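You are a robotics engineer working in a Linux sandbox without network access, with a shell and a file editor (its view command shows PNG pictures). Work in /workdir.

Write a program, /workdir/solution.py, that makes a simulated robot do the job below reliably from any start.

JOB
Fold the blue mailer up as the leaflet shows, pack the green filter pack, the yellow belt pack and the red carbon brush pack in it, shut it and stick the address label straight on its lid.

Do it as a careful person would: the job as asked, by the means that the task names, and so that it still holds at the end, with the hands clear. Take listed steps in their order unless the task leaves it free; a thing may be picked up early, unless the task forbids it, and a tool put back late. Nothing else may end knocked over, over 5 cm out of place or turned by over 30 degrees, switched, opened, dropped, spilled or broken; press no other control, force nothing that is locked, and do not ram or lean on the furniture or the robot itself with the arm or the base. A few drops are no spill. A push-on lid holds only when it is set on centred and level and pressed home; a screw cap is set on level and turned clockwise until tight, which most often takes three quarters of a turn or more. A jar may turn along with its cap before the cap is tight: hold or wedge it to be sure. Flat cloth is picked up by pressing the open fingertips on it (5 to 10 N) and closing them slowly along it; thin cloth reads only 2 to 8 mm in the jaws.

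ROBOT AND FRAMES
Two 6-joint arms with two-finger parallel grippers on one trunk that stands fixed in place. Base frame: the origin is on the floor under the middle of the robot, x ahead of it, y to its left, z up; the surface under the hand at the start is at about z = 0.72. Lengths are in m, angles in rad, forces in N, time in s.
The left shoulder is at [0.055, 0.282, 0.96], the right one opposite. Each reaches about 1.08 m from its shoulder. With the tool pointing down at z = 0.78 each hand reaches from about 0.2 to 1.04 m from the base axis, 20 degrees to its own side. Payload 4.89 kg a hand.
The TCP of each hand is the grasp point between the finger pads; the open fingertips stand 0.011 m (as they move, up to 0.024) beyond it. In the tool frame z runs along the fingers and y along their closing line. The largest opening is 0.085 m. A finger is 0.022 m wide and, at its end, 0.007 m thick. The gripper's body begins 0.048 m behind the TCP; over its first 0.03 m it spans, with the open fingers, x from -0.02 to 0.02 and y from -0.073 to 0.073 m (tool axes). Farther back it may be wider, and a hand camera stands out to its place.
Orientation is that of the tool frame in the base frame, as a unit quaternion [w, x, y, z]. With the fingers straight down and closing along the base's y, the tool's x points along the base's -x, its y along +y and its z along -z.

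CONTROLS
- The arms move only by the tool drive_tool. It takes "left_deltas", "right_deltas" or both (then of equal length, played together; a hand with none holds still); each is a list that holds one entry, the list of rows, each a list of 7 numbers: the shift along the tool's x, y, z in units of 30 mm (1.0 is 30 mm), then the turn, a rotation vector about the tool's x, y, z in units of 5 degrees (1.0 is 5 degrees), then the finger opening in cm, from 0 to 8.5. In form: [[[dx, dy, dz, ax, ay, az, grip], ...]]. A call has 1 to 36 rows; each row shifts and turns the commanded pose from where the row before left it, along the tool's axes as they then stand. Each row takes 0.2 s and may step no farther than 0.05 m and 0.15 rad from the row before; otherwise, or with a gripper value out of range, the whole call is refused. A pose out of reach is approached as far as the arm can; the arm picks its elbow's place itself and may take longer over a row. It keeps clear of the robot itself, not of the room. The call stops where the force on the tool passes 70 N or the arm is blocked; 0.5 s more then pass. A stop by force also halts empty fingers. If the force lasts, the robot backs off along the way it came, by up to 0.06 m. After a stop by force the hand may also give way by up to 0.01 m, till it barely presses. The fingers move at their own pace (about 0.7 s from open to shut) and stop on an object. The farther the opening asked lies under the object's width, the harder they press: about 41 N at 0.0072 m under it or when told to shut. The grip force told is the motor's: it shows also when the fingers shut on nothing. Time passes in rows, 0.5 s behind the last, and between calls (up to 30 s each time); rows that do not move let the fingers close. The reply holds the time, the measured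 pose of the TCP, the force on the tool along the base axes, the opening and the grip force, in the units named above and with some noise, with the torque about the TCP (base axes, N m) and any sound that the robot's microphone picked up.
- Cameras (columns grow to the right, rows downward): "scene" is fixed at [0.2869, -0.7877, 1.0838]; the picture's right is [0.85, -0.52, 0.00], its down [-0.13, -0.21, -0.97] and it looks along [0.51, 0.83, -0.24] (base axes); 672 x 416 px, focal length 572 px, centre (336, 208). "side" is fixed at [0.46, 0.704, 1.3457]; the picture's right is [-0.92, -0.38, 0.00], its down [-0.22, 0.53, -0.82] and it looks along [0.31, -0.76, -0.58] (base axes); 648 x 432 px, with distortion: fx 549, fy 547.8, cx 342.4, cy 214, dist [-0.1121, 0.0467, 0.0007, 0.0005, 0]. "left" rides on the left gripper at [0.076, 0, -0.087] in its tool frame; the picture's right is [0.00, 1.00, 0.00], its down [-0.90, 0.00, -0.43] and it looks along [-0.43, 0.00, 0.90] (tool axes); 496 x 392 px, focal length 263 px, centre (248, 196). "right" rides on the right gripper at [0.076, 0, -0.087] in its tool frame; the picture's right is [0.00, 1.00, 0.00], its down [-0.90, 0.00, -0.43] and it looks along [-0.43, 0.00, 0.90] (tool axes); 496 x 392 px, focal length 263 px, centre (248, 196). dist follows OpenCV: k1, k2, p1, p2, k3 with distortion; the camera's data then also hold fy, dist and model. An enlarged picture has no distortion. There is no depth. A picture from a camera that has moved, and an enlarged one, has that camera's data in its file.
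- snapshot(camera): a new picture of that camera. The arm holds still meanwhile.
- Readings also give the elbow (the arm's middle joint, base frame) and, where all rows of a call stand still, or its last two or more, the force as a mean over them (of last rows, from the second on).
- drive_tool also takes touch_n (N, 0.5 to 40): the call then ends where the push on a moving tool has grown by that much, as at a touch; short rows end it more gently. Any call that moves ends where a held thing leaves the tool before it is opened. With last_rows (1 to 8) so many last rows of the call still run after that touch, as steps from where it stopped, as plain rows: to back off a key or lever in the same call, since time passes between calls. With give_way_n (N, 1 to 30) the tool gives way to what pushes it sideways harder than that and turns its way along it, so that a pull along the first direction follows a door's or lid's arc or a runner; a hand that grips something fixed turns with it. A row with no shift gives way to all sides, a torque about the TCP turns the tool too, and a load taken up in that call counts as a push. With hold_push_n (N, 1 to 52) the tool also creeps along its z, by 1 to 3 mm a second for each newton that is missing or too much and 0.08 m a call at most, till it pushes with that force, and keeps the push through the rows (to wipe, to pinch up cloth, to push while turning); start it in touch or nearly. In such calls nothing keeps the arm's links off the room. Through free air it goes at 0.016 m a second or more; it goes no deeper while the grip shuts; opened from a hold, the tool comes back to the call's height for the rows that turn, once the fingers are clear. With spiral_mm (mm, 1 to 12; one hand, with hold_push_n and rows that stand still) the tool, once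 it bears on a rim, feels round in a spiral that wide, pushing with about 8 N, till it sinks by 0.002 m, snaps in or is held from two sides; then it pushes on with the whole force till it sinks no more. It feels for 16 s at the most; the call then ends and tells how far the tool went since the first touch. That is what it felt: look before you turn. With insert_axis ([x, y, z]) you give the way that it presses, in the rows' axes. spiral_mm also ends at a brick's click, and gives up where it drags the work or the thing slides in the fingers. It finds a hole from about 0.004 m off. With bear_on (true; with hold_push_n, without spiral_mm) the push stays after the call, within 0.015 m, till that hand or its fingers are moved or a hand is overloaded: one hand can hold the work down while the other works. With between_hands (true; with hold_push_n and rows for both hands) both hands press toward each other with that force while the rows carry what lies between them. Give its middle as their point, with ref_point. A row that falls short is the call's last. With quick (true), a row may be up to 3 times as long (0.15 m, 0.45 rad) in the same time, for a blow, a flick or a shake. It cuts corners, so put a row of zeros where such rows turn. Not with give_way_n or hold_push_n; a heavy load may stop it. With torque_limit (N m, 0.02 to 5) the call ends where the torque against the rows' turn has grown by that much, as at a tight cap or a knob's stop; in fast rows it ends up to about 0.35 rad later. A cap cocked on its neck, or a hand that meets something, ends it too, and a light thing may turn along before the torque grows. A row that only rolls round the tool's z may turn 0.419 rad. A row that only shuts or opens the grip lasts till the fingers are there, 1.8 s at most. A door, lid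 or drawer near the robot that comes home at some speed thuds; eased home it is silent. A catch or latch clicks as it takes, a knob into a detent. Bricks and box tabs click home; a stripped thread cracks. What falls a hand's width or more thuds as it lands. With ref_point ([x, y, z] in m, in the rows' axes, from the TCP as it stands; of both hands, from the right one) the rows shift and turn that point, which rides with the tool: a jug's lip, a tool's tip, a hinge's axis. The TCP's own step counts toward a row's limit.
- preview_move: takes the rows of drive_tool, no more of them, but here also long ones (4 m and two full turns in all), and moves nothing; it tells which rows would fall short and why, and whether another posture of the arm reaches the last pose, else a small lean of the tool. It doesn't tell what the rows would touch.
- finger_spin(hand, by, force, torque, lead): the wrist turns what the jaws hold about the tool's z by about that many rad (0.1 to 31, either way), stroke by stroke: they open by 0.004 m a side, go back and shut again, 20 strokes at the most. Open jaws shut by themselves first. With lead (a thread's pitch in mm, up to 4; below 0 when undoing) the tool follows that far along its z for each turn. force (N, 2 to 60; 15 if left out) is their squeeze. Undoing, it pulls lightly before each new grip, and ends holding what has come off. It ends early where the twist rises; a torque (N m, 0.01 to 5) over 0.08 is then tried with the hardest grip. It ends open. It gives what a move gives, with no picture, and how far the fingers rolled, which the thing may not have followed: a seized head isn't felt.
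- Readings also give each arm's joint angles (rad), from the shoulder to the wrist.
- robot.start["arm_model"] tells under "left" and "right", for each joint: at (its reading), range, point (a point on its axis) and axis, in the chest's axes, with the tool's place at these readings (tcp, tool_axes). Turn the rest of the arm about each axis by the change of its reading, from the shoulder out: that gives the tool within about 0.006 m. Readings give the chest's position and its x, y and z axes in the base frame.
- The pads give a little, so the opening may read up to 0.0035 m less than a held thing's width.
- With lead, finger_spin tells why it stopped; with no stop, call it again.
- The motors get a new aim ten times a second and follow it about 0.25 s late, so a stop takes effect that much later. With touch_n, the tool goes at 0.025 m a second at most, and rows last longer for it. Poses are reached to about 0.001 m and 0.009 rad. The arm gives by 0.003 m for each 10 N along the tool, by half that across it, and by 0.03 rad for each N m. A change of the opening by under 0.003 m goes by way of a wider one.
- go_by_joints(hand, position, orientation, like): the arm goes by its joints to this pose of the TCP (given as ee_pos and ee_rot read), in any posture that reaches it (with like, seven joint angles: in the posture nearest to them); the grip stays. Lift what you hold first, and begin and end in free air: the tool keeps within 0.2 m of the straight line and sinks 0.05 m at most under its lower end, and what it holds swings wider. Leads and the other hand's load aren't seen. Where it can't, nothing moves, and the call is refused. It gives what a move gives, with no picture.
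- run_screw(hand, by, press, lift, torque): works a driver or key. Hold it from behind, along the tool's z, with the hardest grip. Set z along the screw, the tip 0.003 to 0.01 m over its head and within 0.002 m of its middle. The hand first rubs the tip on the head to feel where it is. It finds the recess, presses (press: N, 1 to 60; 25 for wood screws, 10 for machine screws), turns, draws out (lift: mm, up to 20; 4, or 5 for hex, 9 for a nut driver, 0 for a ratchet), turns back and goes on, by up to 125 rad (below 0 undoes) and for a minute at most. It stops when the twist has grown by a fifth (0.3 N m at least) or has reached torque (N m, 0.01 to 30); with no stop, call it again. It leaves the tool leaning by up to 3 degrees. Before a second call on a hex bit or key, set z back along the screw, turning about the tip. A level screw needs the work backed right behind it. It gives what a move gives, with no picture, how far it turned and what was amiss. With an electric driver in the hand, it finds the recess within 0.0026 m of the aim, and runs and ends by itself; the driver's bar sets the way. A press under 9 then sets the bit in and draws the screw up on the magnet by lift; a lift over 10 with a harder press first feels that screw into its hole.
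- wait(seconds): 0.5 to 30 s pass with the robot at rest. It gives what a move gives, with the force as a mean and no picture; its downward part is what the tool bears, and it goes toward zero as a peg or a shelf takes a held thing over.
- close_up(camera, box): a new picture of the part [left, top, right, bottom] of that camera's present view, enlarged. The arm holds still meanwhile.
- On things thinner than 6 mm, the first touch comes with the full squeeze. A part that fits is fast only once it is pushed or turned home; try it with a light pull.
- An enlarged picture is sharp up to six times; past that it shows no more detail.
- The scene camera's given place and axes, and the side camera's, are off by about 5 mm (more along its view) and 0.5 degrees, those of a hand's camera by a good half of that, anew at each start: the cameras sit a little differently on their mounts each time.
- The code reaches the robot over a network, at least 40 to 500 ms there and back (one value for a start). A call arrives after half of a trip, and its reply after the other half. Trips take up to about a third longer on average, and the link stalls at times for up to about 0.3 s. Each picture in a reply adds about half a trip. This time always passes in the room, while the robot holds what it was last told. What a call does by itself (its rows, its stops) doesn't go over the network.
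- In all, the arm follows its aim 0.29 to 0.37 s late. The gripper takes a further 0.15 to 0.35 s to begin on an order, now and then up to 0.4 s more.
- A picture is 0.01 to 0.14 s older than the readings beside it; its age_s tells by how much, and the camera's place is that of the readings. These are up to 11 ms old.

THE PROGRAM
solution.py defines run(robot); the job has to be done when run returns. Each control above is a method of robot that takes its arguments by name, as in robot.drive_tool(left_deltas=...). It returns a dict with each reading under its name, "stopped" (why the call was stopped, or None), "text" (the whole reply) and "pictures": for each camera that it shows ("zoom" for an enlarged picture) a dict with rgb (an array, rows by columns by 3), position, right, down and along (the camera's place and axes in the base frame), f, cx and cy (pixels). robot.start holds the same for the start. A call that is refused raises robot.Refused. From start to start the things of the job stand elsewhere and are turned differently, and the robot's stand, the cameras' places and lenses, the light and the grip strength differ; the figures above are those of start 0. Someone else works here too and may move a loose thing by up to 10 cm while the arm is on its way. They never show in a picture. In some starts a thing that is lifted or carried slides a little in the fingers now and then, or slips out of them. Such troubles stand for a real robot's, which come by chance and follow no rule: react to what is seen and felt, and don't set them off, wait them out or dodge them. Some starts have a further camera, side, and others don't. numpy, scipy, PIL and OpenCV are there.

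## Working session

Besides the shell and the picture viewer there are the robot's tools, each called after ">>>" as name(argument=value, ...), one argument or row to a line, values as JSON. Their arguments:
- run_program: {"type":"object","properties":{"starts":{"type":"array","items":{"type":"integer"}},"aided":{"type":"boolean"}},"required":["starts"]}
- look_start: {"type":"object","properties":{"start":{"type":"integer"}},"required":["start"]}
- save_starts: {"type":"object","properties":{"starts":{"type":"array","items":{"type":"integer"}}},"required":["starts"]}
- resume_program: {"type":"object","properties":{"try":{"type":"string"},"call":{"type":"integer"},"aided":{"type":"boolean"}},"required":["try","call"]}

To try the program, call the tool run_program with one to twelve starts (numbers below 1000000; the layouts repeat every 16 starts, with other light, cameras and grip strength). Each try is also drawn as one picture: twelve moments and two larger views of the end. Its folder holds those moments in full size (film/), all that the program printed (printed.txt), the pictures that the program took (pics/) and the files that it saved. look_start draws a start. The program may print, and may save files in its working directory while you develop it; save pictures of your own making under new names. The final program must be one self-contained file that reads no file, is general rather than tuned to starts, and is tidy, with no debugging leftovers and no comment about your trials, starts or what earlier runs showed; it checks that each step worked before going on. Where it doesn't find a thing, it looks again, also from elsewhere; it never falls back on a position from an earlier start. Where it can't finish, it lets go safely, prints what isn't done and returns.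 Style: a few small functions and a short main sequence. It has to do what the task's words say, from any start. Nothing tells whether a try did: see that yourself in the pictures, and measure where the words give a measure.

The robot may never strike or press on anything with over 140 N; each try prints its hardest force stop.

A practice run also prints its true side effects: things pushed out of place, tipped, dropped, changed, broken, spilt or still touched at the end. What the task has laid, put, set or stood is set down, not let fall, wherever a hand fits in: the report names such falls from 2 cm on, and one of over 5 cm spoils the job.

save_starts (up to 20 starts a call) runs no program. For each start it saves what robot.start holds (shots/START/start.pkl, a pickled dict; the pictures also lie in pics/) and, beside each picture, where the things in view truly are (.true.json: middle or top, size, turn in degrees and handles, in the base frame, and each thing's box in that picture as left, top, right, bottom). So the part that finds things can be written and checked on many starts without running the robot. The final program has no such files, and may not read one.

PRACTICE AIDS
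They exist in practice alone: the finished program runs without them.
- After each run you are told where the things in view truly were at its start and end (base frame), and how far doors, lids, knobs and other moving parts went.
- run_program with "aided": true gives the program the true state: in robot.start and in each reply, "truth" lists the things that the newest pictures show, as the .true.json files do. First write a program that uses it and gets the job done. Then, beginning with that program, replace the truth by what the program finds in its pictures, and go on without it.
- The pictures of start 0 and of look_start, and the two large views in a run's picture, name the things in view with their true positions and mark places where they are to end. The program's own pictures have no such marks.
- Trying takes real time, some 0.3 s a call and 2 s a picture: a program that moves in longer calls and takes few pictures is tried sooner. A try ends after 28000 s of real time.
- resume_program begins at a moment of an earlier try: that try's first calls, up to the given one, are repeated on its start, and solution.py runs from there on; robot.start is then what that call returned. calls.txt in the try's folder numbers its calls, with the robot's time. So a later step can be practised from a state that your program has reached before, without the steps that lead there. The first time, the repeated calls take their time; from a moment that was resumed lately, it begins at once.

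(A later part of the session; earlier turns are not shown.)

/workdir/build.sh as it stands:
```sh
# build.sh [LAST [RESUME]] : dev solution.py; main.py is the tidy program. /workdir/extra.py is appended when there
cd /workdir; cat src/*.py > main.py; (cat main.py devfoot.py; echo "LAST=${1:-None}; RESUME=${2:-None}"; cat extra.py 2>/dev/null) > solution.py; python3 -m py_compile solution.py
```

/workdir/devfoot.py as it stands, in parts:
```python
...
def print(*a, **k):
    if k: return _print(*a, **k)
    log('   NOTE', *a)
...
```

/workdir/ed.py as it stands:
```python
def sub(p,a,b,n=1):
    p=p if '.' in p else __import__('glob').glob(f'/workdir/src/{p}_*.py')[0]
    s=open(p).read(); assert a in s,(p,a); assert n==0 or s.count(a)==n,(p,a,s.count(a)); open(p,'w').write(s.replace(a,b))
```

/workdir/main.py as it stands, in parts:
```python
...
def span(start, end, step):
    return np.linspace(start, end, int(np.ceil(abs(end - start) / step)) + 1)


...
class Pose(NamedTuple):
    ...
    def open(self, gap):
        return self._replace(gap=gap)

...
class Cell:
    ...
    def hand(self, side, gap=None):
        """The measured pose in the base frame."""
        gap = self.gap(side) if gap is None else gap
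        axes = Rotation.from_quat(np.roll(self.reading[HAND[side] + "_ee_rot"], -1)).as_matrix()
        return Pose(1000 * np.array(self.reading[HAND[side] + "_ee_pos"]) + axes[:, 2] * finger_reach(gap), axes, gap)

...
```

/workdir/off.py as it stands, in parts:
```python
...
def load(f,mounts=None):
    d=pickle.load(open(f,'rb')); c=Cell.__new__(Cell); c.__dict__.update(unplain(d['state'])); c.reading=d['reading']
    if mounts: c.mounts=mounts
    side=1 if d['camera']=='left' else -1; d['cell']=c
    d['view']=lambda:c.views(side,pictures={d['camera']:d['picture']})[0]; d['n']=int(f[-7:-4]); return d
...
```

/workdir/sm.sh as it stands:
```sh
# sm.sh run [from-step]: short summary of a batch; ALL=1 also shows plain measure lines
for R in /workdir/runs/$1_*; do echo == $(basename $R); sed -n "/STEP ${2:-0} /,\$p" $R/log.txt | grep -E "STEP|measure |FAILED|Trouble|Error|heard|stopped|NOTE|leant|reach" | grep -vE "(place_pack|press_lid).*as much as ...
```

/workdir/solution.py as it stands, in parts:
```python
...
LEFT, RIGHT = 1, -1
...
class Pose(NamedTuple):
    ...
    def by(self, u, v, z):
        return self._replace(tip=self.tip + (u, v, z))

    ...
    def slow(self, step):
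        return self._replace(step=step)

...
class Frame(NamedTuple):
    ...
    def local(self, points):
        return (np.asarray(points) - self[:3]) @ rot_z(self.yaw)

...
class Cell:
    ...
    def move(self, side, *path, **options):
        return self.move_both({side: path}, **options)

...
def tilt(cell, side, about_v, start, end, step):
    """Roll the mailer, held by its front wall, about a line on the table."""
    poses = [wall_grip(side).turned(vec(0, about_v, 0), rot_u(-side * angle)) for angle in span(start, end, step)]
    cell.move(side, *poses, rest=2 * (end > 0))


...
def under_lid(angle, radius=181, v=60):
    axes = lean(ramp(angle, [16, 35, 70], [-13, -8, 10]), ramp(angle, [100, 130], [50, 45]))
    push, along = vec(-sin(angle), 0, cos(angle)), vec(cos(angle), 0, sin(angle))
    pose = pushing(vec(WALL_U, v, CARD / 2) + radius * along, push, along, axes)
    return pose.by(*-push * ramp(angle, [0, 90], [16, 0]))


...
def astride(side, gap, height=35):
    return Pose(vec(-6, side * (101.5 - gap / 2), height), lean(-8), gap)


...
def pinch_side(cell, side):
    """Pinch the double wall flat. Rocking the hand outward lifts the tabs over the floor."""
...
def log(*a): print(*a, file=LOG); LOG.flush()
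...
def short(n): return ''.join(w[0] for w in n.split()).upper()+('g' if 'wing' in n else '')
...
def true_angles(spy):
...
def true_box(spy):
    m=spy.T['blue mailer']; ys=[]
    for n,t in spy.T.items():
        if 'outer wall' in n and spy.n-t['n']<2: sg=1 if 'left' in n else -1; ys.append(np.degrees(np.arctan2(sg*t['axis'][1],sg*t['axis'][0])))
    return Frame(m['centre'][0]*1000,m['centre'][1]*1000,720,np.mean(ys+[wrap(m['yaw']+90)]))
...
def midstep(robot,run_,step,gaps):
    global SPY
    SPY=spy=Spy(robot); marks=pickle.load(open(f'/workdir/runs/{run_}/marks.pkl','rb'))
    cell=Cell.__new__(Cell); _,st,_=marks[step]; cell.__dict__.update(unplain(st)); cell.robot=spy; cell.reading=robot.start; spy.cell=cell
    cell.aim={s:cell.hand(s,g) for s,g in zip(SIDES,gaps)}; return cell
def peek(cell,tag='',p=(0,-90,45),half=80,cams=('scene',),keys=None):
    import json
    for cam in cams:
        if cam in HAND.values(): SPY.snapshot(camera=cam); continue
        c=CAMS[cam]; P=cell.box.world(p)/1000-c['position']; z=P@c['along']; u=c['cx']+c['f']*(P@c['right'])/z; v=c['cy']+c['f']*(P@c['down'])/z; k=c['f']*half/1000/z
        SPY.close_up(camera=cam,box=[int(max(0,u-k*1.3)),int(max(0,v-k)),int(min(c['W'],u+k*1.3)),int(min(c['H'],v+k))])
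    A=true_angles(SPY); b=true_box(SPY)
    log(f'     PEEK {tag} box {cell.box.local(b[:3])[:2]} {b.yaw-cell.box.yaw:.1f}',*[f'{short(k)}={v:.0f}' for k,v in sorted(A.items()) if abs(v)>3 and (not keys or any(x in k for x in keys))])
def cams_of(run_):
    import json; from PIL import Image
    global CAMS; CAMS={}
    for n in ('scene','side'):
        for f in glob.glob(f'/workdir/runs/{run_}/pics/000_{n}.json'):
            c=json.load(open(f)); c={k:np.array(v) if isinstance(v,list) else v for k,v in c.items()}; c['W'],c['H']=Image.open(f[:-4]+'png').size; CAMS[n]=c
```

```bash
cd /workdir && sed -n '/STEP 4 /,$p' runs/084_start125/log.txt | grep -v "look_round\|measure>measure" | sed -E 's/ +/ /g; s/\[ /[/g' | cut -c1-200 | sed -n '1,200p' | awk '/STEP 7/{p=1} p||/measure|STEP/' | head -90
```

```text
STEP 4 fold the back wall (call 77)
#85 t=194 fold_back>rise:724 R[0.7 -216.2 23.2] F[1.7 -0.5 -1.1] g64.9 stopped in row 3 (right hand): the held thing left the tool; the commanded pose is now the measured one
 measure 0.86 moved [-1.4 0.2] 0.1 z 719.8 F=86 B=87 LBE=-13 RBE=-14
STEP 5 fold the left ears (call 93)
 measure 0.87 moved [-1.4 -0.4] 0.3 z 719.8 F=88 LFE=89 B=73 LBE=90
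STEP 6 fold the right ears (call 108)
 measure 0.91 moved [-1.1 -0.2] -0.2 z 719.8 F=89 RFE=88 B=74 RBE=91
STEP 7 lock the right wall (call 123)
#124 t=309 lock_side>grip_wall:751 L[-54.8 51.3 33.5] F[-0.4 0.2 0.2] g2.7
#125 t=314 lock_side>push_lid:864 R[51.1 -60.1 208.5] F[0. -0.3 0.9] g0.0
#126 t=316 lock_side>push_lid:865 R[-0.8 -191.5 250.2] F[1. 0.8 -0.2] g0.0
#127 t=318 lock_side>roll_side:904 R[-94.1 -208.4 94.2] F[-0.2 0.1 0.1] g0.0
#128 t=321 roll_side>tilt:773 L[-54.5 57.2 41.1] F[0. 0. 0.4] g2.7
#129 t=324 lock_side>roll_side:906 R[-37.8 -208. 14.1] F[0.1 -0.2 1. ] g0.0
#130 t=326 roll_side>tilt:773 L[-54.7 51. 33.7] F[-0.2 -0. 3.7] g3.1
#131 t=330 lock_side>roll_side:908 R[-8. -87.8 112.4] F[1.7 -1.6 0.5] g0.0
#132 t=335 lock_side>roll_side:910 R[-5. -77.1 68. ] F[0.4 0. 0.9] g50.4
#133 t=340 lock_side>latch_side:939 R[-5.1 -94.3 35.8] F[0.5 3.5 -0.1] g15.4
#134 t=344 latch_side>pinch_side:930 R[-5.2 -96.3 36.6] F[-0. 0.6 3.6] g9.0
#135 t=350 lock_side>latch_side:942 R[-5. -95.5 35.3] F[1.2 0.6 -0.4] g13.4
#136 t=353 latch_side>pinch_side:930 R[-5.3 -96.5 35.3] F[0. -1. -0.8] g9.2
#137 t=358 lock_side>latch_side:942 R[-5.6 -94.6 35. ] F[0.4 0.6 -1.2] g13.6
#138 t=361 latch_side>pinch_side:930 R[-5.1 -96. 35.2] F[0.4 -0.2 0.1] g9.2
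#139 t=366 lock_side>latch_side:942 R[-6.2 -94.9 34.9] F[-0.4 0.6 -0.7] g13.4
#140 t=369 latch_side>pinch_side:930 R[-6.1 -96.5 35.1] F[-0.1 1.4 0.7] g9.4
#141 t=374 lock_side>latch_side:942 R[-6.1 -94.6 35. ] F[0.3 1.4 -1.1] g13.6
#142 t=378 latch_side>pinch_side:930 R[-5.9 -96.2 35.2] F[-0. 1. -0.1] g9.4
#143 t=382 lock_side>latch_side:942 R[-6.2 -94.9 35.3] F[1. 0. -0.2] g13.3
#144 t=384 lock_side>latch_side:945 R[-7.7 -89.6 80.8] F[0.3 -0.5 0.1] g25.0
#145 t=386 lock_side>seat_side:950 R[-7.1 -94.8 80.3] F[0.4 -0.5 -0.7] g0.1
#146 t=388 lock_side>seat_side:952 R[-5.7 -93.3 68.8] F[-4.8 -1.9 28.4] g0.1
#147 t=390 lock_side>seat_side:953 R[-15.9 -133.7 134.8] F[0.2 -1.7 -0.7] g0.1
#148 t=392 lock_side>release_wall:757 L[-54.3 67.8 102.4] F[0.8 0.4 -0.6] g34.7
 NOTE Trouble: the side wall's tabs have not clicked home
#149 t=396 attempt>let_go:1381 L[-55. 75.4 216.4] F[0.4 -0.8 -0.1] g64.7
#150 t=399 attempt>let_go:1381 R[-18.9 -134.1 250.3] F[0.1 0.7 0.6] g30.0
 measure 0.89 moved [-1.2 0.2] -0.2 z 719.9 F=90 B=83 RO=89 RT=90 RI=90
#158 t=418 lock_side>grip_wall:751 L[-52.7 48.9 32.9] F[1. 0.4 -0.3] g3.0
#159 t=423 lock_side>push_lid:864 R[51.1 -60.1 208.7] F[-0.8 0.1 0.5] g0.1
#160 t=426 lock_side>push_lid:865 R[0.5 -189.4 251.3] F[-0.1 0.2 -0.5] g0.1
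#161 t=432 lock_side>regain_side:922 L[-52.7 51.2 33. ] F[0.4 6.2 -0.6] g3.4 R[-5.3 -77.5 52.4] F[0.2 -7. 9.3] g53.7
#162 t=437 lock_side>latch_side:939 L[-52.9 46.1 33.6] F[1.3 -9.6 1.2] g3.0 R[-6.8 -90.4 40.8] F[-0.8 12.2 8.2] g33.3
#163 t=446 latch_side>pinch_side:930 L[-52.9 45.8 33.1] F[2.3 -10.2 -0.3] g3.0 R[-7. -91.9 42. ] F[-2. 9.2 9.3] g33.3
#164 t=449 latch_side>pinch_side:930 L[-52.8 45.7 33.1] F[3.1 -11. -0.6] g3.0 R[-6.6 -92.5 42.2] F[-5. 6.2 11.4] g33.3
#165 t=453 latch_side>pinch_side:930 L[-52.8 45.9 33.1] F[2.7 -8.4 0.9] g3.0 R[-6.5 -92.5 42.4] F[-4. 6. 9.9] g33.3
#166 t=456 latch_side>pinch_side:930 L[-53. 46.1 33.1] F[2.4 -8.9 0. ] g3.0 R[-6.3 -93.1 42.7] F[-2.9 5.8 11.1] g33.3
#167 t=460 latch_side>pinch_side:930 L[-52.9 46.2 33.1] F[2.2 -7.8 0.3] g3.0 R[-6.5 -93. 42.6] F[-1.3 5.4 10.2] g33.3
#168 t=463 latch_side>pinch_side:930 L[-52.9 46.3 32.9] F[2.4 -7.9 0.1] g3.0 R[-6.3 -93.5 42.7] F[-2.6 4.2 11.9] g33.3
 NOTE Trouble: the side wall does not fold flat
#169 t=467 attempt>let_go:1381 R[-10.4 -95.4 150.9] F[-0.1 0.3 1. ] g63.1
#170 t=470 attempt>let_go:1381 L[-53. 55.3 147.6] F[-0.3 -0.7 0.4] g32.9
 measure 0.84 moved [0.9 -0.1] -0.1 z 719.9 F=88 B=85 RO=51 RT=84 RI=25
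#178 t=490 lock_side>grip_wall:751 L[-54. 49.7 32.9] F[0. -0.5 -0.4] g2.7
#179 t=494 lock_side>push_lid:864 R[51.7 -60.1 208.5] F[0.3 -0.1 0. ] g0.0
#180 t=497 lock_side>push_lid:865 R[0.2 -189.4 249.8] F[-0.1 -0.4 0.4] g0.0
#181 t=505 lock_side>regain_side:922 R[-5. -76.3 46.8] F[-0.3 -0.8 0.1] g50.0
#182 t=510 lock_side>latch_side:939 R[-4.9 -94.2 35.3] F[-0.6 2.8 0.1] g12.3
#183 t=514 latch_side>pinch_side:930 R[-4.9 -95.9 35.3] F[-0.4 2.2 0.5] g9.1
#184 t=518 lock_side>latch_side:942 R[-5.4 -94.5 34.5] F[0.4 -0.2 -1.7] g13.4
#185 t=522 latch_side>pinch_side:930 R[-5. -95.7 35.1] F[-1.3 -0.2 -0.5] g9.4
#186 t=526 lock_side>latch_side:942 R[-5.5 -94.4 35.3] F[0.1 0.8 -1.8] g13.6
#187 t=530 latch_side>pinch_side:930 R[-5.6 -95.7 35.5] F[0.2 0.6 0. ] g9.0
#188 t=534 lock_side>latch_side:942 R[-5.5 -95.1 34.6] F[1.2 0.3 -0.2] g13.2
#189 t=538 latch_side>pinch_side:930 R[-5.6 -95.9 35.3] F[0.5 0.1 0. ] g9.3
#190 t=542 lock_side>latch_side:942 R[-6.3 -94.2 35.3] F[0.3 0.9 -0.8] g13.7
#191 t=546 latch_side>pinch_side:930 R[-6.2 -95.7 35.2] F[0.2 -0.4 0.1] g9.1
#192 t=550 lock_side>latch_side:942 R[-6.8 -95. 35.2] F[-0.2 -0. -0.2] g13.3
#193 t=552 lock_side>latch_side:945 R[-6.4 -88.8 81.5] F[0.1 0.5 0. ] g25.3
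#194 t=554 lock_side>seat_side:950 R[-6.9 -94.5 80.9] F[0.1 0.6 -0.2] g0.0
#195 t=557 lock_side>seat_side:952 R[-5.4 -93.4 68.4] F[-4.6 -0.8 29. ] g0.0
#196 t=558 lock_side>seat_side:953 R[-14.6 -135.4 134. ] F[0.4 -0.2 -0.3] g0.0
#197 t=561 lock_side>release_wall:757 L[-55.1 68.2 103.5] F[-0.2 0.2 -0.3] g34.9
 NOTE Trouble: the side wall's tabs have not clicked home
#198 t=564 attempt>let_go:1381 L[-53.4 74. 217.9] F[-0.1 -0.1 0.3] g64.9
#199 t=568 attempt>let_go:1381 R[-20.1 -134.6 249.3] F[-0.6 -0.7 -0.6] g29.9
 measure 0.90 moved [-0.5 0.1] 0.0 z 719.9 F=90 B=83 RO=90 RT=90 RI=90
FAILED Traceback (most recent call last):
 File "solution.py", line 1480, in run
 if not any(attempt(cell, step, expected) for _ in range(TRIES)): raise Trouble('gave up')
 ^^^^^^^^^^^^^^^^^^^^^^^^
<run_path>.Trouble: gave up

 == failed #206 real 915 box [696. -48.2 719.9 -2.9] F=90 LFE=90 RFE=84 B=83 LBE=92 RBE=91 RO=90 RT=90 RI=90
 == failed #208 real 917 box [696. -48.2 719.9 -2.9] F=90 LFE=90 RFE=84 B=83 LBE=92 RBE=91 RO=90 RT=90 RI=90
```

```bash
cd /workdir && cat lat.py; python3 lat.py 083; python3 lat.py 084
```

```text
import sys,re,glob
for pat in sys.argv[1:]:
  for R in sorted(glob.glob(f'/workdir/runs/{pat}_*')):
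    o=''
    for l in open(R+'/log.txt'):
        if l.startswith(('STEP 7','STEP 8')): o+='\n   '+l[5]+': '
        if l.startswith('STEP 9'): break
        m=re.search(r'(latch_side|pinch_side|seat_side):\d+ ',l)
        if m and o:
            h='R' if o.rsplit('\n',1)[1][3]=='7' else 'L'
            q=re.search(h+r'\[([^]]*)\] F\[([^]]*)\] g([\d.]+)',l)
            if not q: continue
            p,f=(list(map(float,q[i].split())) for i in (1,2)); s=1 if h=='L' else -1
            if m[1]=='pinch_side': o+=f'p{q[3]}({-s*f[1]:.0f}) '
            elif m[1]=='seat_side' and f[2]>10: o+=f'seat{p[2]:.1f}/{f[2]:.0f} '
            elif m[1]=='latch_side' and 12<float(q[3])<15: o+='S '
            if 'click' in l: o+='CLICK '
        if l.startswith('   measure') and o: o+=' '.join(re.findall(r'moved \[[^]]*\]|\b(?:B|[LR][TI])=\S+',l))+' '
    print(R[-11:],o)
83_start113 
   7: p9.2(1) S CLICK seat67.3/25 moved [0.1 0.5] B=84 RT=90 RI=90 
   8: p9.1(0) S CLICK seat67.0/24 moved [ 0.6 -0.5] B=92 LT=80 LI=90 
83_start114 
   7: p11.5(3) p9.7(2) S CLICK seat66.9/25 moved [0.9 0.1] B=84 RT=90 RI=90 
   8: p14.1(3) p9.9(4) S CLICK seat66.5/29 moved [-1.8  0.6] B=91 LT=90 LI=90 
83_start115 
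   7: p9.2(3) S CLICK seat67.2/27 moved [1.7 0. ] B=84 RT=90 RI=90 
   8: p9.1(4) S p9.7(1) S CLICK seat67.0/28 moved [ 1.7 -1.8] B=91 LT=90 LI=90 
83_start116 
   7: p9.2(4) S CLICK seat67.3/26 moved [0.1 1.4] B=84 RT=90 RI=90 
   8: p9.3(5) S CLICK seat67.3/26 moved [-0.7 -2.4] B=91 LT=90 LI=90 
84_start117 
   7: p9.2(-0) S CLICK seat67.1/25 moved [0.  0.7] B=84 RT=90 RI=90 
   8: p11.9(4) p9.3(4) S CLICK seat67.0/27 moved [ 2.6 -1.9] B=92 LT=90 LI=90 
84_start118 
   7: p9.6(-7) S CLICK seat66.6/29 moved [-0.1 -1.9] B=85 RT=90 RI=90 
   8: p9.0(2) S CLICK seat66.9/25 moved [ 0. -1.] B=91 LT=90 LI=90 
84_start119 
84_start120 
84_start121 
   7: p9.3(1) S CLICK seat66.9/28 moved [ 1.3 -0.1] B=85 RT=90 RI=90 
   8: p9.2(4) S CLICK seat67.1/25 moved [ 0.9 -1.9] B=91 LT=90 LI=90 
84_start122 
   7: p9.0(4) S CLICK seat67.4/25 moved [0.4 1.6] B=84 RT=90 RI=90 
   8: p15.1(8) p12.1(4) p9.1(4) S CLICK seat67.2/24 moved [-0.4 -1.7] B=91 LT=90 LI=90 
84_start125 
   7: p9.0(1) S p9.2(-1) S p9.2(-0) S p9.4(1) S p9.4(1) S seat68.8/28 moved [-1.2  0.2] B=83 RT=90 RI=90 p33.3(9) p33.3(6) p33.3(6) p33.3(6) p33.3(5) p33.3(4) moved [ 0.9 -0.1] B=85 RT=84 RI=25 S p9.1(2) S p9.4(-0) S p9.0(1) S p9.3(0) S p9.1(-0) S seat68.4/29 moved [-0.5  0.1] B=83 RT=90 RI=90 
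84_start130 
   7: p12.1(2) p9.3(2) S CLICK seat67.2/24 moved [0.2 0.8] B=85 RT=90 RI=90 
   8: p9.3(4) S CLICK seat67.2/27 moved [ 0.5 -1.5] B=91 LT=90 LI=90 
```

```bash
cd /workdir && cat exp.py | head -40; ls runs/084_start125/ | head -20; ls runs/084_start125/pics | tail -4; grep -h "^   measure" runs/08[234]_*/log.txt | grep -E "RBE=[89][0-9]" | grep -oE " B=[0-9]+" | tr -d '\n'; python3 - <<'E'
import pickle,glob
for r in sorted(glob.glob('/workdir/runs/08[0234]_*')):
    m=pickle.load(open(r+'/marks.pkl','rb'))
    fs=sorted(glob.glob(r+'/snap_*.pkl')); g=[]
    for f in fs[::3]:
        d=pickle.load(open(f,'rb'))['reading']; g.append(max(d['left_gripper_force'],d['right_gripper_force']))
    print(r[-12:],max(g))
E
```

```text
def run(robot):
    cell=midstep(robot,'080_start48',8,(0,0)); side=LEFT
    def see(tag): SPY.snapshot(camera='scene'); A=true_angles(SPY); log('   ',tag,{k:round(v) for k,v in A.items() if k.startswith('left') and 'wing' not in k})
    see('start')
    for g in (6.3,6.3,4.5):
        light=astride(side,11).open(g); c=cell.clicks
        cell.move(side, *[light] * 5, light.by(0, 0, -9).slow(2), rest=1); see(f'stroke {g}')
        cell.move(side, *[astride(side, 13, 26)] * 4, astride(side, 13).slow(5)); see('open')
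        if cell.clicks>c: break
        pinch_side(cell,side); see('pinch')
calls.txt
film
film.png
log.txt
marks.pkl
pics
printed.txt
snap_002.pkl
snap_003.pkl
snap_005.pkl
snap_006.pkl
snap_008.pkl
snap_009.pkl
snap_011.pkl
snap_012.pkl
snap_018.pkl
snap_019.pkl
snap_021.pkl
snap_022.pkl
snap_025.pkl
251_left.json
251_left.png
252_right.json
252_right.png
 B=75 B=73 B=76 B=76 B=76 B=74 B=76 B=74 B=75 B=74 B=74 B=73 B=74 B=74/080_start48 18.4
/080_start63 25.1
/080_start75 20.3
/080_start76 18.8
/082_start64 21.9
/082_start79 34.4
/082_start91 31.6
/082_start92 33.4
083_start113 31.2
083_start114 19.2
083_start115 30.2
083_start116 24.1
084_start117 22.0
084_start118 29.9
084_start119 21.3
084_start120 31.0
084_start121 24.6
084_start122 18.9
084_start125 36.4
084_start130 20.4
```

View /workdir/runs/084_start125/film.png

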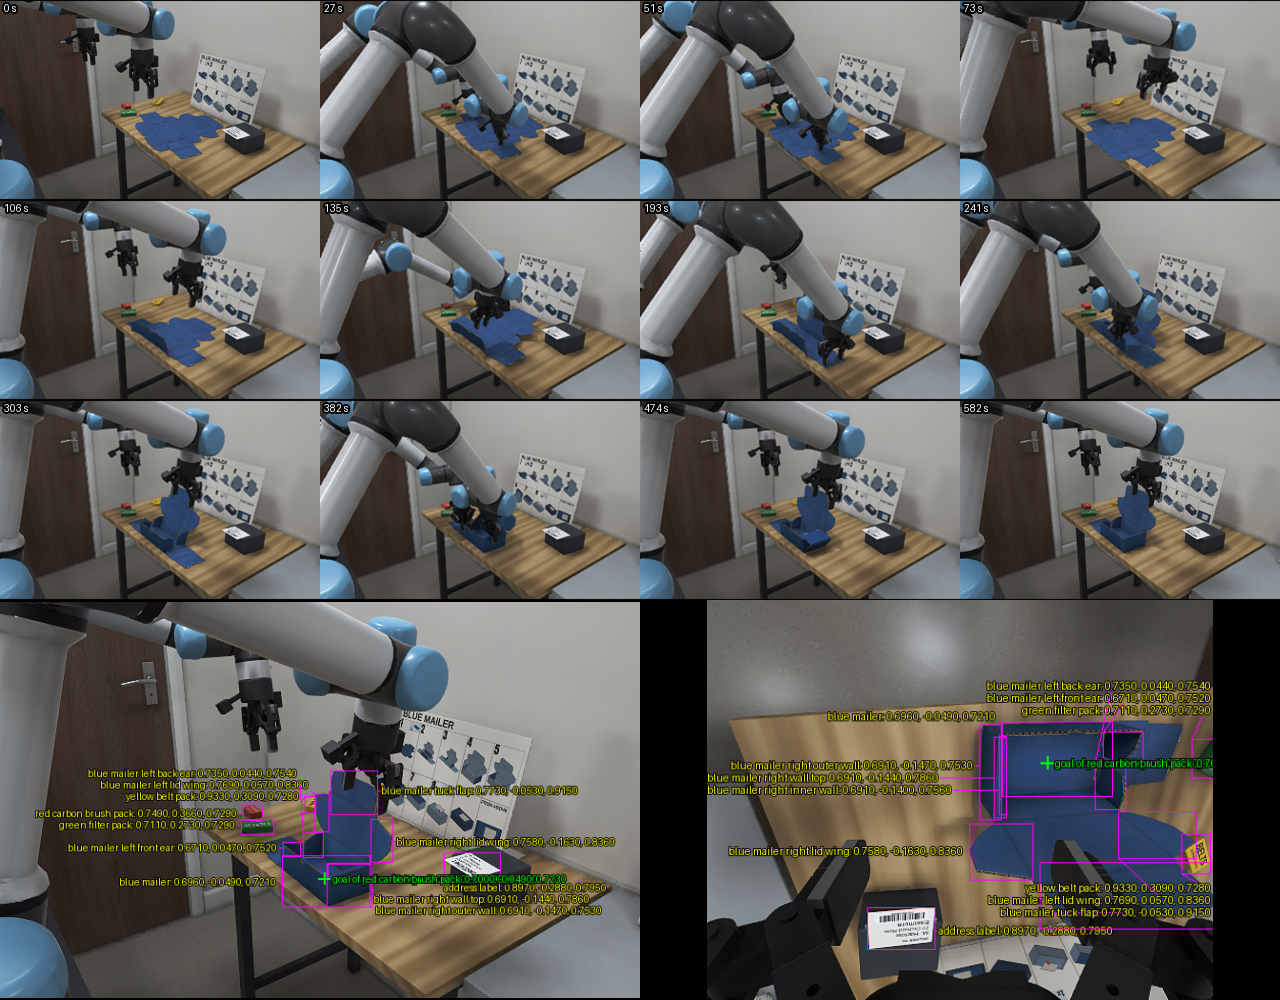

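```bash
cd /workdir && cat > exp.py <<'E'
def run(robot):
    cell=midstep(robot,'084_start125',7,(0,0)); side=RIGHT
    def see(tag): SPY.snapshot(camera='scene'); A=true_angles(SPY); b=true_box(SPY); log('   ',tag,'gf',cell.reading['right_gripper_force'],cell.box.local(b[:3])[:2],round(SPY.T['blue mailer']['centre'][2]*1000-720,1),SPY.T['blue mailer']['tilt'],' '.join(f'{short(k)}={v:.1f}' for k,v in A.items() if not k.startswith('left') and 'wing' not in k and k not in ('lid','tuck')))
    see('start')
    for g in (6,7.5,8.5):
        light=astride(side,11).open(g); c=cell.clicks
        cell.move(side, *[light] * 5); see(f'grip {g}')
        for z in (3,6,9,11):
            cell.move(side, light.by(0, 0, -z).slow(2), rest=1); see(f'stroke {z}')
        cell.move(side, *[astride(side, 13, 24)] * 4); see('open'); cell.move(side, astride(side, 13).slow(5)); see('up')
        if cell.clicks>c: break
        pinch_side(cell,side); see('pinch')
E
./build.sh; cat exp.py >> solution.py
```

```text
(no output)
```

>>> resume_program(
  try="084_start125",
  call=134,
  aided=true,
)

```text
start 125: the program ran to its end; ended at 397 s after 47 calls; force stops 0; side effects: spares mailer front is still touched; picture: runs/085_start125/film.png
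truly, at the start (base frame, m): blue mailer middle [0.757, -0.003, 0.721], turned -101.0 degrees; green filter pack middle [0.711, 0.273, 0.729], turned 153.0 degrees; blue mailer inside top [0.761, -0.004, 0.723], turned -101.0 degrees; yellow belt pack middle [0.933, 0.309, 0.728], turned 33.0 degrees; red carbon brush pack middle [0.749, 0.366, 0.729], turned -96.0 degrees; address label middle [0.897, -0.288, 0.795], turned -98.0 degrees; blue mailer right front ear middle [0.652, -0.103, 0.721], turned to -0.0 degrees (shut 90.0, open 0.0); blue mailer right inner wall middle [0.719, -0.198, 0.721], turned to 0.0 degrees (shut 90.0, open 0.0); blue mailer right wall top middle [0.725, -0.165, 0.721], turned to 0.0 degrees (shut 90.0, open 0.0); blue mailer right outer wall middle [0.732, -0.131, 0.721], turned to -0.0 degrees (shut 90.0, open 0.0); blue mailer front wall middle [0.673, 0.013, 0.721], turned to 0.0 degrees (shut 90.0, open 0.0); blue mailer left front ear middle [0.697, 0.129, 0.721], turned to -0.0 degrees (shut 90.0, open 0.0); blue mailer right back ear middle [0.816, -0.135, 0.721], turned to 0.0 degrees (shut 90.0, open 0.0); blue mailer left inner wall middle [0.795, 0.192, 0.721], turned to 0.0 degrees (shut 90.0, open 0.0); blue mailer left wall top middle [0.788, 0.159, 0.721], turned to 0.0 degrees (shut 90.0, open 0.0); blue mailer left outer wall middle [0.781, 0.125, 0.721], turned to -0.0 degrees (shut 90.0, open 0.0)
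truly, at the end (base frame, m): blue mailer middle [0.695, -0.049, 0.722], turned -93.0 degrees; green filter pack middle [0.711, 0.273, 0.729], turned 153.0 degrees; blue mailer inside top [0.699, -0.05, 0.723], turned -93.0 degrees; yellow belt pack middle [0.933, 0.309, 0.728], turned 33.0 degrees; red carbon brush pack middle [0.749, 0.366, 0.729], turned -96.0 degrees; address label middle [0.897, -0.288, 0.795], turned -98.0 degrees; blue mailer right wall top middle [0.691, -0.144, 0.785], turned to 79.3 degrees (shut 90.0, open 0.0); blue mailer right inner wall middle [0.691, -0.141, 0.755], turned to 100.0 degrees (shut 90.0, open 0.0); blue mailer right outer wall middle [0.69, -0.148, 0.753], turned to 89.6 degrees (shut 90.0, open 0.0); blue mailer right front ear middle [0.661, -0.143, 0.752], turned to 89.5 degrees (shut 90.0, open 0.0); blue mailer right back ear middle [0.724, -0.146, 0.754], turned to 89.6 degrees (shut 90.0, open 0.0); blue mailer left front ear middle [0.67, 0.047, 0.752], turned to 91.0 degrees (shut 90.0, open 0.0); blue mailer front wall middle [0.642, -0.047, 0.753], turned to 89.9 degrees (shut 90.0, open 0.0); blue mailer right lid wing middle [0.756, -0.163, 0.836], turned to 0.9 degrees (shut 90.0, open 0.0); blue mailer left back ear middle [0.734, 0.044, 0.754], turned to 89.7 degrees (shut 90.0, open 0.0); blue mailer left outer wall middle [0.702, 0.08, 0.722], turned to 0.5 degrees (shut 90.0, open 0.0)
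truly, parts that move: blue mailer right front ear turns from 90 (shut) to 0 (open) degrees: -0 at the start, -43.5 to 164.2 on the way, 89.5 at the end; blue mailer right inner wall turns from 90 (shut) to 0 (open) degrees: 0 at the start, 0 to 110.7 on the way, 100 at the end; blue mailer right wall top turns from 90 (shut) to 0 (open) degrees: 0 at the start, -0.4 to 80.4 on the way, 79.3 at the end; blue mailer right outer wall turns from 90 (shut) to 0 (open) degrees: -0 at the start, -0.1 to 90.5 on the way, 89.6 at the end; blue mailer front wall turns from 90 (shut) to 0 (open) degrees: 0 at the start, 0 to 151 on the way, 89.9 at the end; blue mailer left front ear turns from 90 (shut) to 0 (open) degrees: -0 at the start, -43.5 to 161.3 on the way, 91 at the end; blue mailer right back ear turns from 90 (shut) to 0 (open) degrees: 0 at the start, -30.4 to 160.2 on the way, 89.6 at the end; blue mailer left inner wall turns from 90 (shut) to 0 (open) degrees: 0 at the start, 0 to 0 on the way, -0 at the end
```

```bash
cd /workdir && R=$(ls -d runs/* | tail -1); echo $R; sed -E 's/ +/ /g; s/\[ /[/g; s/t=[0-9]+ [^ ]+//' $R/log.txt | cut -c1-150
```

```text
runs/085_start125
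 start gf 33.2 [-1.7 -1.6] 2.0 0 RT=69.3 RI=110.7 RO=90.0 RFE=89.5 RBE=89.5 F=89.9 B=83.6
#2  R[-5.1 -96.1 36.7] F[2.9 -0.6 7.3] g9.3
 grip 6 gf 32.9 [-1.7 -0.6] 2.0 0 RT=69.4 RI=110.7 RO=90.0 RFE=89.5 RBE=89.5 F=89.9 B=83.6
#4  R[-5.1 -96. 36.7] F[-0.1 -1.9 12.9] g9.3
 stroke 3 gf 33.5 [-1.7 -0.6] 2.0 0 RT=69.5 RI=110.5 RO=90.0 RFE=89.5 RBE=89.5 F=89.9 B=83.6
#6  R[-4.9 -96. 36.6] F[-4.3 -1.1 20.4] g9.3
 stroke 6 gf 32.7 [-1.7 -0.6] 1.0 0 RT=69.6 RI=110.4 RO=90.3 RFE=89.8 RBE=89.8 F=89.8 B=83.6
#8  R[-4.9 -96. 36.5] F[-5.8 -1.4 26.3] g9.3
 stroke 9 gf 32.9 [-1.7 -0.6] 1.0 0 RT=70.0 RI=110.0 RO=90.3 RFE=89.8 RBE=89.8 F=89.8 B=83.6
#10  R[-4.8 -96.1 36.4] F[-6.2 -1.5 30.2] g9.3
 stroke 11 gf 32.7 [-1.7 -0.6] 2.0 0 RT=71.6 RI=108.5 RO=90.2 RFE=89.7 RBE=89.7 F=89.8 B=83.6
#12  R[-5.7 -95.6 22.1] F[0.3 0.5 0.3] g13.0
 open gf 0.2 [-0.7 -0.6] 2.0 0 RT=73.1 RI=106.0 RO=89.8 RFE=89.5 RBE=89.5 F=89.9 B=83.6
#14  R[-5.8 -95.4 33.1] F[-0.8 -0.4 -0.5] g13.0
 up gf 0.0 [-1.7 -0.6] 2.0 0 RT=73.1 RI=106.0 RO=89.8 RFE=89.5 RBE=89.5 F=89.9 B=83.1
#16  R[-5.6 -95.9 33.2] F[0.2 0.5 0. ] g9.4
 pinch gf 44.4 [-0.7 -0.6] 2.0 0 RT=73.8 RI=106.5 RO=90.0 RFE=89.5 RBE=89.5 F=89.9 B=83.1
#18  R[-5.6 -96. 33.3] F[0.9 -0.4 0.2] g9.8
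 grip 7.5 gf 7.8 [-0.7 -0.6] 2.0 0 RT=73.8 RI=106.3 RO=89.9 RFE=89.5 RBE=89.5 F=89.9 B=83.1
#20  R[-5.6 -96. 33.2] F[-1.3 -1.1 6.2] g9.8
 stroke 3 gf 8.3 [-0.7 -0.6] 1.0 0 RT=73.9 RI=106.3 RO=89.9 RFE=89.5 RBE=89.5 F=89.8 B=83.1
#22  R[-5.1 -96. 31.6] F[-1.2 -0.9 8.6] g9.8
 stroke 6 gf 8.2 [-0.7 -0.6] 2.0 0 RT=76.0 RI=104.3 RO=90.0 RFE=89.5 RBE=89.5 F=89.8 B=83.1
#24  R[-4.6 -96. 28.9] F[-2. -1.8 9.1] g9.8
 stroke 9 gf 8.6 [-0.7 -0.6] 2.0 0 RT=77.1 RI=103.2 RO=90.0 RFE=89.5 RBE=89.5 F=89.8 B=83.1
#26  R[-4.7 -95.9 27. ] F[-1.2 -2.8 9.7] g9.8
 stroke 11 gf 8.7 [-0.7 -0.6] 2.0 0 RT=78.0 RI=102.3 RO=90.1 RFE=89.6 RBE=89.6 F=89.8 B=83.1
#28  R[-5.5 -95.3 22.7] F[0. -0.9 0.1] g12.9
 open gf 0.2 [-0.7 -0.6] 1.0 0 RT=77.9 RI=101.3 RO=89.7 RFE=89.5 RBE=89.6 F=89.9 B=83.1
#30  R[-5. -94.4 32.7] F[-0.2 0.2 -0.5] g12.9
 up gf 0.0 [-0.7 -0.6] 2.0 0 RT=77.9 RI=101.3 RO=89.7 RFE=89.5 RBE=89.6 F=89.9 B=83.1
#32  R[-5.5 -96.2 32.9] F[-0.5 0.9 0.6] g9.6
 pinch gf 44.7 [-0.7 -0.6] 2.0 0 RT=77.3 RI=103.0 RO=90.0 RFE=89.5 RBE=89.5 F=89.8 B=83.1
#34  R[-5.5 -96.1 32.9] F[0.6 0.1 0. ] g9.6
 grip 8.5 gf 22.8 [-0.7 -0.6] 2.0 0 RT=77.1 RI=103.2 RO=89.8 RFE=89.5 RBE=89.5 F=89.9 B=83.1
#36  R[-5.5 -96. 32.9] F[-1.3 -0.5 6.1] g9.6
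 stroke 3 gf 22.5 [-1.7 -0.6] 2.0 0 RT=77.1 RI=103.2 RO=89.9 RFE=89.5 RBE=89.5 F=89.8 B=83.1
#38  R[-5.4 -95.9 32.8] F[-3.8 -2.1 12.8] g9.6
 stroke 6 gf 22.5 [-1.7 -0.6] 1.0 0 RT=77.1 RI=103.2 RO=90.0 RFE=89.5 RBE=89.5 F=89.8 B=83.1
#40  R[-5.4 -95.9 32.8] F[-3.8 -1.5 16.8] g9.6
 stroke 9 gf 22.8 [-1.7 -0.6] 1.0 0 RT=77.4 RI=102.9 RO=90.0 RFE=89.6 RBE=89.6 F=89.8 B=83.1
#42  R[-5.2 -95.8 32.4] F[-4.7 -2.8 22.3] g9.6 heard: click, click
 stroke 11 gf 22.1 [-1.7 -0.6] 1.0 0 RT=79.9 RI=100.5 RO=90.1 RFE=89.6 RBE=89.7 F=89.8 B=83.1
#44  R[-5.8 -94.6 22.1] F[0.4 -0.6 0.3] g13.6
 open gf 0.0 [-1.7 -0.6] 2.0 0 RT=79.3 RI=100.0 RO=89.6 RFE=89.5 RBE=89.6 F=89.9 B=83.1
#46  R[-5.9 -94.7 33.1] F[-0.7 -0.1 -0.4] g13.6
 up gf 0.0 [-1.7 -0.6] 2.0 0 RT=79.3 RI=100.0 RO=89.6 RFE=89.5 RBE=89.6 F=89.9 B=83.1
```

```bash
cd /workdir && python3 - <<'E'
from ed import sub
sub('f','''def latch_side(cell, side):
    """Stroke the inner wall down, with an ever firmer grip, until its tabs click into the floor."""
    cell.move(side, astride(side, 50).slow(7), *[astride(side, gap) for gap in (45, 40, 35, 30, 25, 21, 18, 15, 12) for _ in range(2)])
    for grip in map(astride(side, 11).open, (6, 4.5, 4, 3.5, 3)):
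        pinch_side(cell, side)
        cell.move(side, *[grip] * 5, grip.by(0, 0, -11).slow(2), *[astride(side, 13, 24)] * 4, astride(side, 13).slow(5))
        if cell.clicks:
''','''def stroke_side(cell, side, gap):
    """Press down until the fingers slide on the double wall and drag its inner half along."""
    grip = astride(side, 11).open(gap)
    cell.move(side, *[grip] * 5)
    for depth in (11, 15, 19):
        cell.move(side, grip.by(0, 0, -depth).slow(2), rest=1)
        if cell.clicks or cell.box.local(cell.hand(side).tip)[2] < grip.tip[2] - 5:
            break
    cell.move(side, *[astride(side, 13, 24)] * 4, astride(side, 13).slow(5))


def latch_side(cell, side):
    """Stroke the inner wall down, with one grip after another, until its tabs click into the floor."""
    closing = [astride(side, gap) for gap in (45, 40, 35, 30, 25, 21, 18, 15, 12) for _ in range(2)]
    cell.move(side, astride(side, 50).slow(7), *closing)
    for gap in (6, 4.5, 7, 3.5, 5.5, 3):
        pinch_side(cell, side)
        stroke_side(cell, side, gap)
        if cell.clicks:
''')
sub('f','span(max(outer - 15, 22), 90, 6)]','span(np.clip(outer - 15, 22, 32), 90, 6)]')
E
for r in 069_start23 084_start119 074_start40 073_start24 084_start120; do python3 - $r <<'E'
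import pickle,sys,numpy as np
m=pickle.load(open(f'/workdir/runs/{sys.argv[1]}/marks.pkl','rb'))
for k in (2,3,4,5):
    if k in m: s=m[k][1]; print(sys.argv[1],k,'box',np.round(s['box'][1]),'table',np.round(s['table'][1]), 'goal',np.round(s['workplace'][1]) if s.get('workplace') else None)
E
done; sed -n '/STEP 2 /,/STEP 3 /p' runs/084_start119/log.txt | sed -E 's/ +/ /g' | cut -c1-330 | head -4;  sed -n '/STEP 3 /,/STEP 5 /p' runs/084_start120/log.txt | grep -v "look_round\|measure>measure" | sed -E 's/ +/ /g; s/\[ /[/g; s/hand out of reach, approached as far as the arm can/OOR/; s/\(1 is at the shoulder[^)]*\)//g' | cut -c1-220 | head -48
```

```text
069_start23 2 box [595. 122. 720.   0.] table [509.  60. 720.  -0.] goal None
069_start23 3 box [597. 121. 720.   1.] table [509.  60. 720.  -0.] goal None
069_start23 4 box [600. 114. 720.  -2.] table [509.  60. 720.  -0.] goal None
069_start23 5 box [598. 115. 720.  -2.] table [509.  60. 720.  -0.] goal None
084_start119 2 box [596. 123. 720.   0.] table [511.  60. 719.   0.] goal [598. 120. 719.   0.]
074_start40 2 box [751.  25. 720.  -1.] table [659.  55. 719.   0.] goal None
074_start40 3 box [753.  24. 720.  -1.] table [659.  55. 719.   0.] goal None
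074_start40 4 box [755.  20. 720.  -4.] table [659.  55. 719.   0.] goal None
074_start40 5 box [754.  20. 720.  -4.] table [659.  55. 719.   0.] goal None
073_start24 2 box [751.  19. 720.  -2.] table [658.  57. 719.  -0.] goal None
073_start24 3 box [753.  19. 720.  -1.] table [658.  57. 719.  -0.] goal None
084_start120 2 box [752.  24. 720.  -1.] table [659.  55. 720.   0.] goal [746.  15. 720.   0.]
084_start120 3 box [754.  23. 720.  -0.] table [659.  55. 720.   0.] goal [746.  15. 720.   0.]
084_start120 4 box [755.  14. 720.  -9.] table [659.  55. 720.   0.] goal [746.  15. 720.   0.]
STEP 2 fold the front wall (call 43)
#44 t=70 fold_front>hold_down:720 L[64.7 25.1 9.3] F[-4.1 -1.4 28.3] g66.9
#45 t=74 attempt>fold_front:789 L[64.7 25.1 9.3] F[-3.4 -0.8 27.7] g66.9 R[-147.1 -48. -11.8] F[-0.2 -0.2 0.4] g0.0 right hand out of reach, approached as far as the arm can: row 16 (row 16: the arm would meet the robot's body
 NOTE Trouble: out of reach, approached as far as the arm can: row 16 (row 16: the arm would meet the robot's body; short by 0.014 m and 0.0 rad)
STEP 3 raise the lid (call 46)
#47 t=83 attempt>raise_lid:806 L[242.6 133.4 113.6] F[-0.1 -0.1 -0.3] g0.2
#48 t=88 raise_lid>grip_wall:751 R[-53.8 -51. 31.7] F[0.4 0. 0.6] g2.9
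#49 t=91 raise_lid>tilt:773 R[-54. -64.7 65.7] F[-0.3 0.8 0.5] g2.9
#50 t=93 attempt>raise_lid:809 L[243.4 62.7 24.8] F[-0.5 -0.4 0.3] g0.2
#51 t=96 raise_lid>tilt:773 R[-53.1 -50.9 33. ] F[0.3 -1.8 -0.1] g2.9
#52 t=98 raise_lid>release_wall:757 R[-54.3 -68.6 103.3] F[-0.2 -0. 0.4] g34.7
#53 t=102 raise_lid>hold_down:720 R[-8.9 -19.4 5.4] F[-2.9 -1.3 21.7] g82.7
#54 t=107 attempt>raise_lid:813 L[54.8 52.6 184. ] F[-0.7 -0.7 0.7] g0.2 R[-8.8 -19.6 5.4] F[-3. -1.1 21. ] g82.7
#55 t=111 attempt>raise_lid:814 L[142.4 200. 164.8] F[-0.2 0.9 0. ] g0.2 R[-8.8 -19.5 5.4] F[-1. -2. 20.4] g82.7
#56 t=112 raise_lid>rise:724 R[-7.7 -21.5 30.3] F[2.1 -0.2 -1.2] g79.5 stopped in row 3 (right hand): the held thing left the tool; the commanded pose is now the measured one
#57 t=113 raise_lid>rise:724 R[-11.2 -18.6 95.4] F[0.2 0.3 -0.4] g80.2
 measure 0.83 moved [-5.3 -6.9] -5.7 z 719.7 F=90 B=0
 NOTE Trouble: the back crease stands at 0 degrees
#65 t=127 attempt>let_go:1381 L[-53.3 191.5 368.1] F[0.3 0.5 -0.1] g85.0
#66 t=130 attempt>let_go:1381 R[-16.3 -185.3 368. ] F[0. -0.3 0.4] g84.9
 measure 0.84 moved [0.2 0.2] -0.0 z 719.7 F=90 B=-0
#74 t=143 attempt>raise_lid:806 L[242.6 136.9 112.9] F[0.4 0.6 0.4] g0.0
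#75 t=148 raise_lid>grip_wall:751 R[-53.4 -50.5 33.8] F[0. -0.3 -0.1] g2.7
#76 t=151 raise_lid>tilt:773 R[-53.5 -65. 66.2] F[-0.3 -0. -0.4] g3.3
#77 t=154 attempt>raise_lid:809 L[244.8 64.8 25. ] F[-0.1 -0.2 0.2] g0.0
#78 t=156 raise_lid>tilt:773 R[-48.1 -53.5 56.2] F[-0.9 -12.6 44.9] g3.4
#79 t=158 raise_lid>release_wall:757 R[-55.3 -67.4 101.2] F[-0.1 0.4 -0.7] g34.7
#80 t=163 raise_lid>hold_down:720 R[-8.7 -20. 5.6] F[-4.5 -3. 20.9] g83.2
#81 t=168 attempt>raise_lid:813 L[56.3 55.5 180.5] F[-0.2 -0.5 -0.4] g0.0 R[-8.6 -19.9 5.6] F[-4.6 -2.6 21.7] g83.2
#82 t=172 attempt>raise_lid:814 L[139.6 202.8 162.6] F[0.5 0.4 -0.9] g0.0 R[-8.5 -20. 5.6] F[-4.7 -2.4 21.3] g82.7
#83 t=173 raise_lid>rise:724 R[-5.8 -20.5 34.4] F[2.2 -1.3 -0.7] g85.0 stopped in row 3 (right hand): the held thing left the tool; the commanded pose is now the measured one
#84 t=175 raise_lid>rise:724 R[-9.9 -19.7 94.1] F[-0. 1.2 0.2] g80.4
 measure 0.82 moved [3.2 3. ] 0.3 z 719.7 F=90 B=-0
 NOTE Trouble: the back crease stands at -0 degrees
#92 t=189 attempt>let_go:1381 L[-42.3 187.7 370.7] F[0.5 1. 0.2] g85.0
#93 t=192 attempt>let_go:1381 R[-45.3 -192.1 370.6] F[0.1 0. 0.1] g85.0
 measure 0.81 moved [0.1 0. ] -0.0 z 719.7 F=90 B=-0
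#101 t=204 attempt>raise_lid:806 L[241. 133.2 113.3] F[-0.5 0.4 -0.1] g0.0
#102 t=210 raise_lid>grip_wall:751 R[-54.5 -50.1 31.8] F[0.3 0.4 0.1] g2.7
#103 t=213 raise_lid>tilt:773 R[-54.6 -65.4 65.4] F[0.5 -0.9 -1.2] g2.7
#104 t=215 attempt>raise_lid:809 L[242.6 64.9 24.3] F[-0.2 -0.3 0.4] g0.0
#105 t=218 raise_lid>tilt:773 R[-53.6 -51.5 33.2] F[0.9 -0.6 0.1] g3.2
#106 t=220 raise_lid>release_wall:757 R[-54. -70.1 103. ] F[0.4 0.5 -0.2] g34.9
#107 t=225 raise_lid>hold_down:720 R[-6. -20.3 5.6] F[0.6 -1.2 20.2] g82.4
#108 t=230 attempt>raise_lid:813 L[55.2 56.8 180.4] F[-0.1 -0.5 1.3] g0.0 R[-5.8 -20.8 5.3] F[1.7 -2.6 20.5] g82.4
#109 t=234 attempt>raise_lid:814 L[142. 199.6 164.3] F[-1.2 1.1 -0.8] g0.0 R[-5.8 -20.7 5.3] F[1.7 -2.9 19.9] g82.4
#110 t=235 raise_lid>rise:724 R[-6.8 -22. 24.9] F[0.8 -0.6 0.8] g80.1 stopped in row 3 (right hand): the held thing left the tool; the commanded pose is now the measured one
#111 t=236 raise_lid>rise:724 R[-9.2 -18. 92.1] F[-0.3 0.4 0.4] g80.1
 measure 0.79 moved [2.8 -4.8] -3.1 z 719.7 F=89 B=42
 real 341
STEP 4 fold the back wall (call 118)
#119 t=252 fold_back>hold_down:720 R[1.9 -215.3 3.2] F[-4.5 -1.9 22.9] g67.7
```

```bash
cd /workdir && cat > exp.py <<'E'
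def run(robot):
    cell=midstep(robot,'084_start120',3,(0,0)); cams_of('084_start120'); cams=tuple(CAMS)
    def see(tag):
        peek(cell,tag,(120,0,20),200,cams); b=cell.box
        log('      ',*[f"{short(n[12:])}{b.local(np.array(t['centre'])*1000)}" for n,t in SPY.T.items() if 'centre' in t and any(k in n for k in ('tuck','wing','lid','inner','back wall')) and SPY.n-t['n']<3])
    see('tilted')
    under=under_lid(16,v=64)
    cell.move(LEFT, under.by(0,50,0)); see('beside')
    cell.move(LEFT, under.slow(12), rest=1); see('under')
    tilt(cell, RIGHT, -165, 17, 0, 3); see('down')
E
./build.sh; cat exp.py >> solution.py; ls runs/084_start120/pics | head -8 | tr '\n' ' '
```

```text
000_left.json 000_left.png 000_right.json 000_right.png 000_scene.json 000_scene.png 000_side.json 000_side.png 
```

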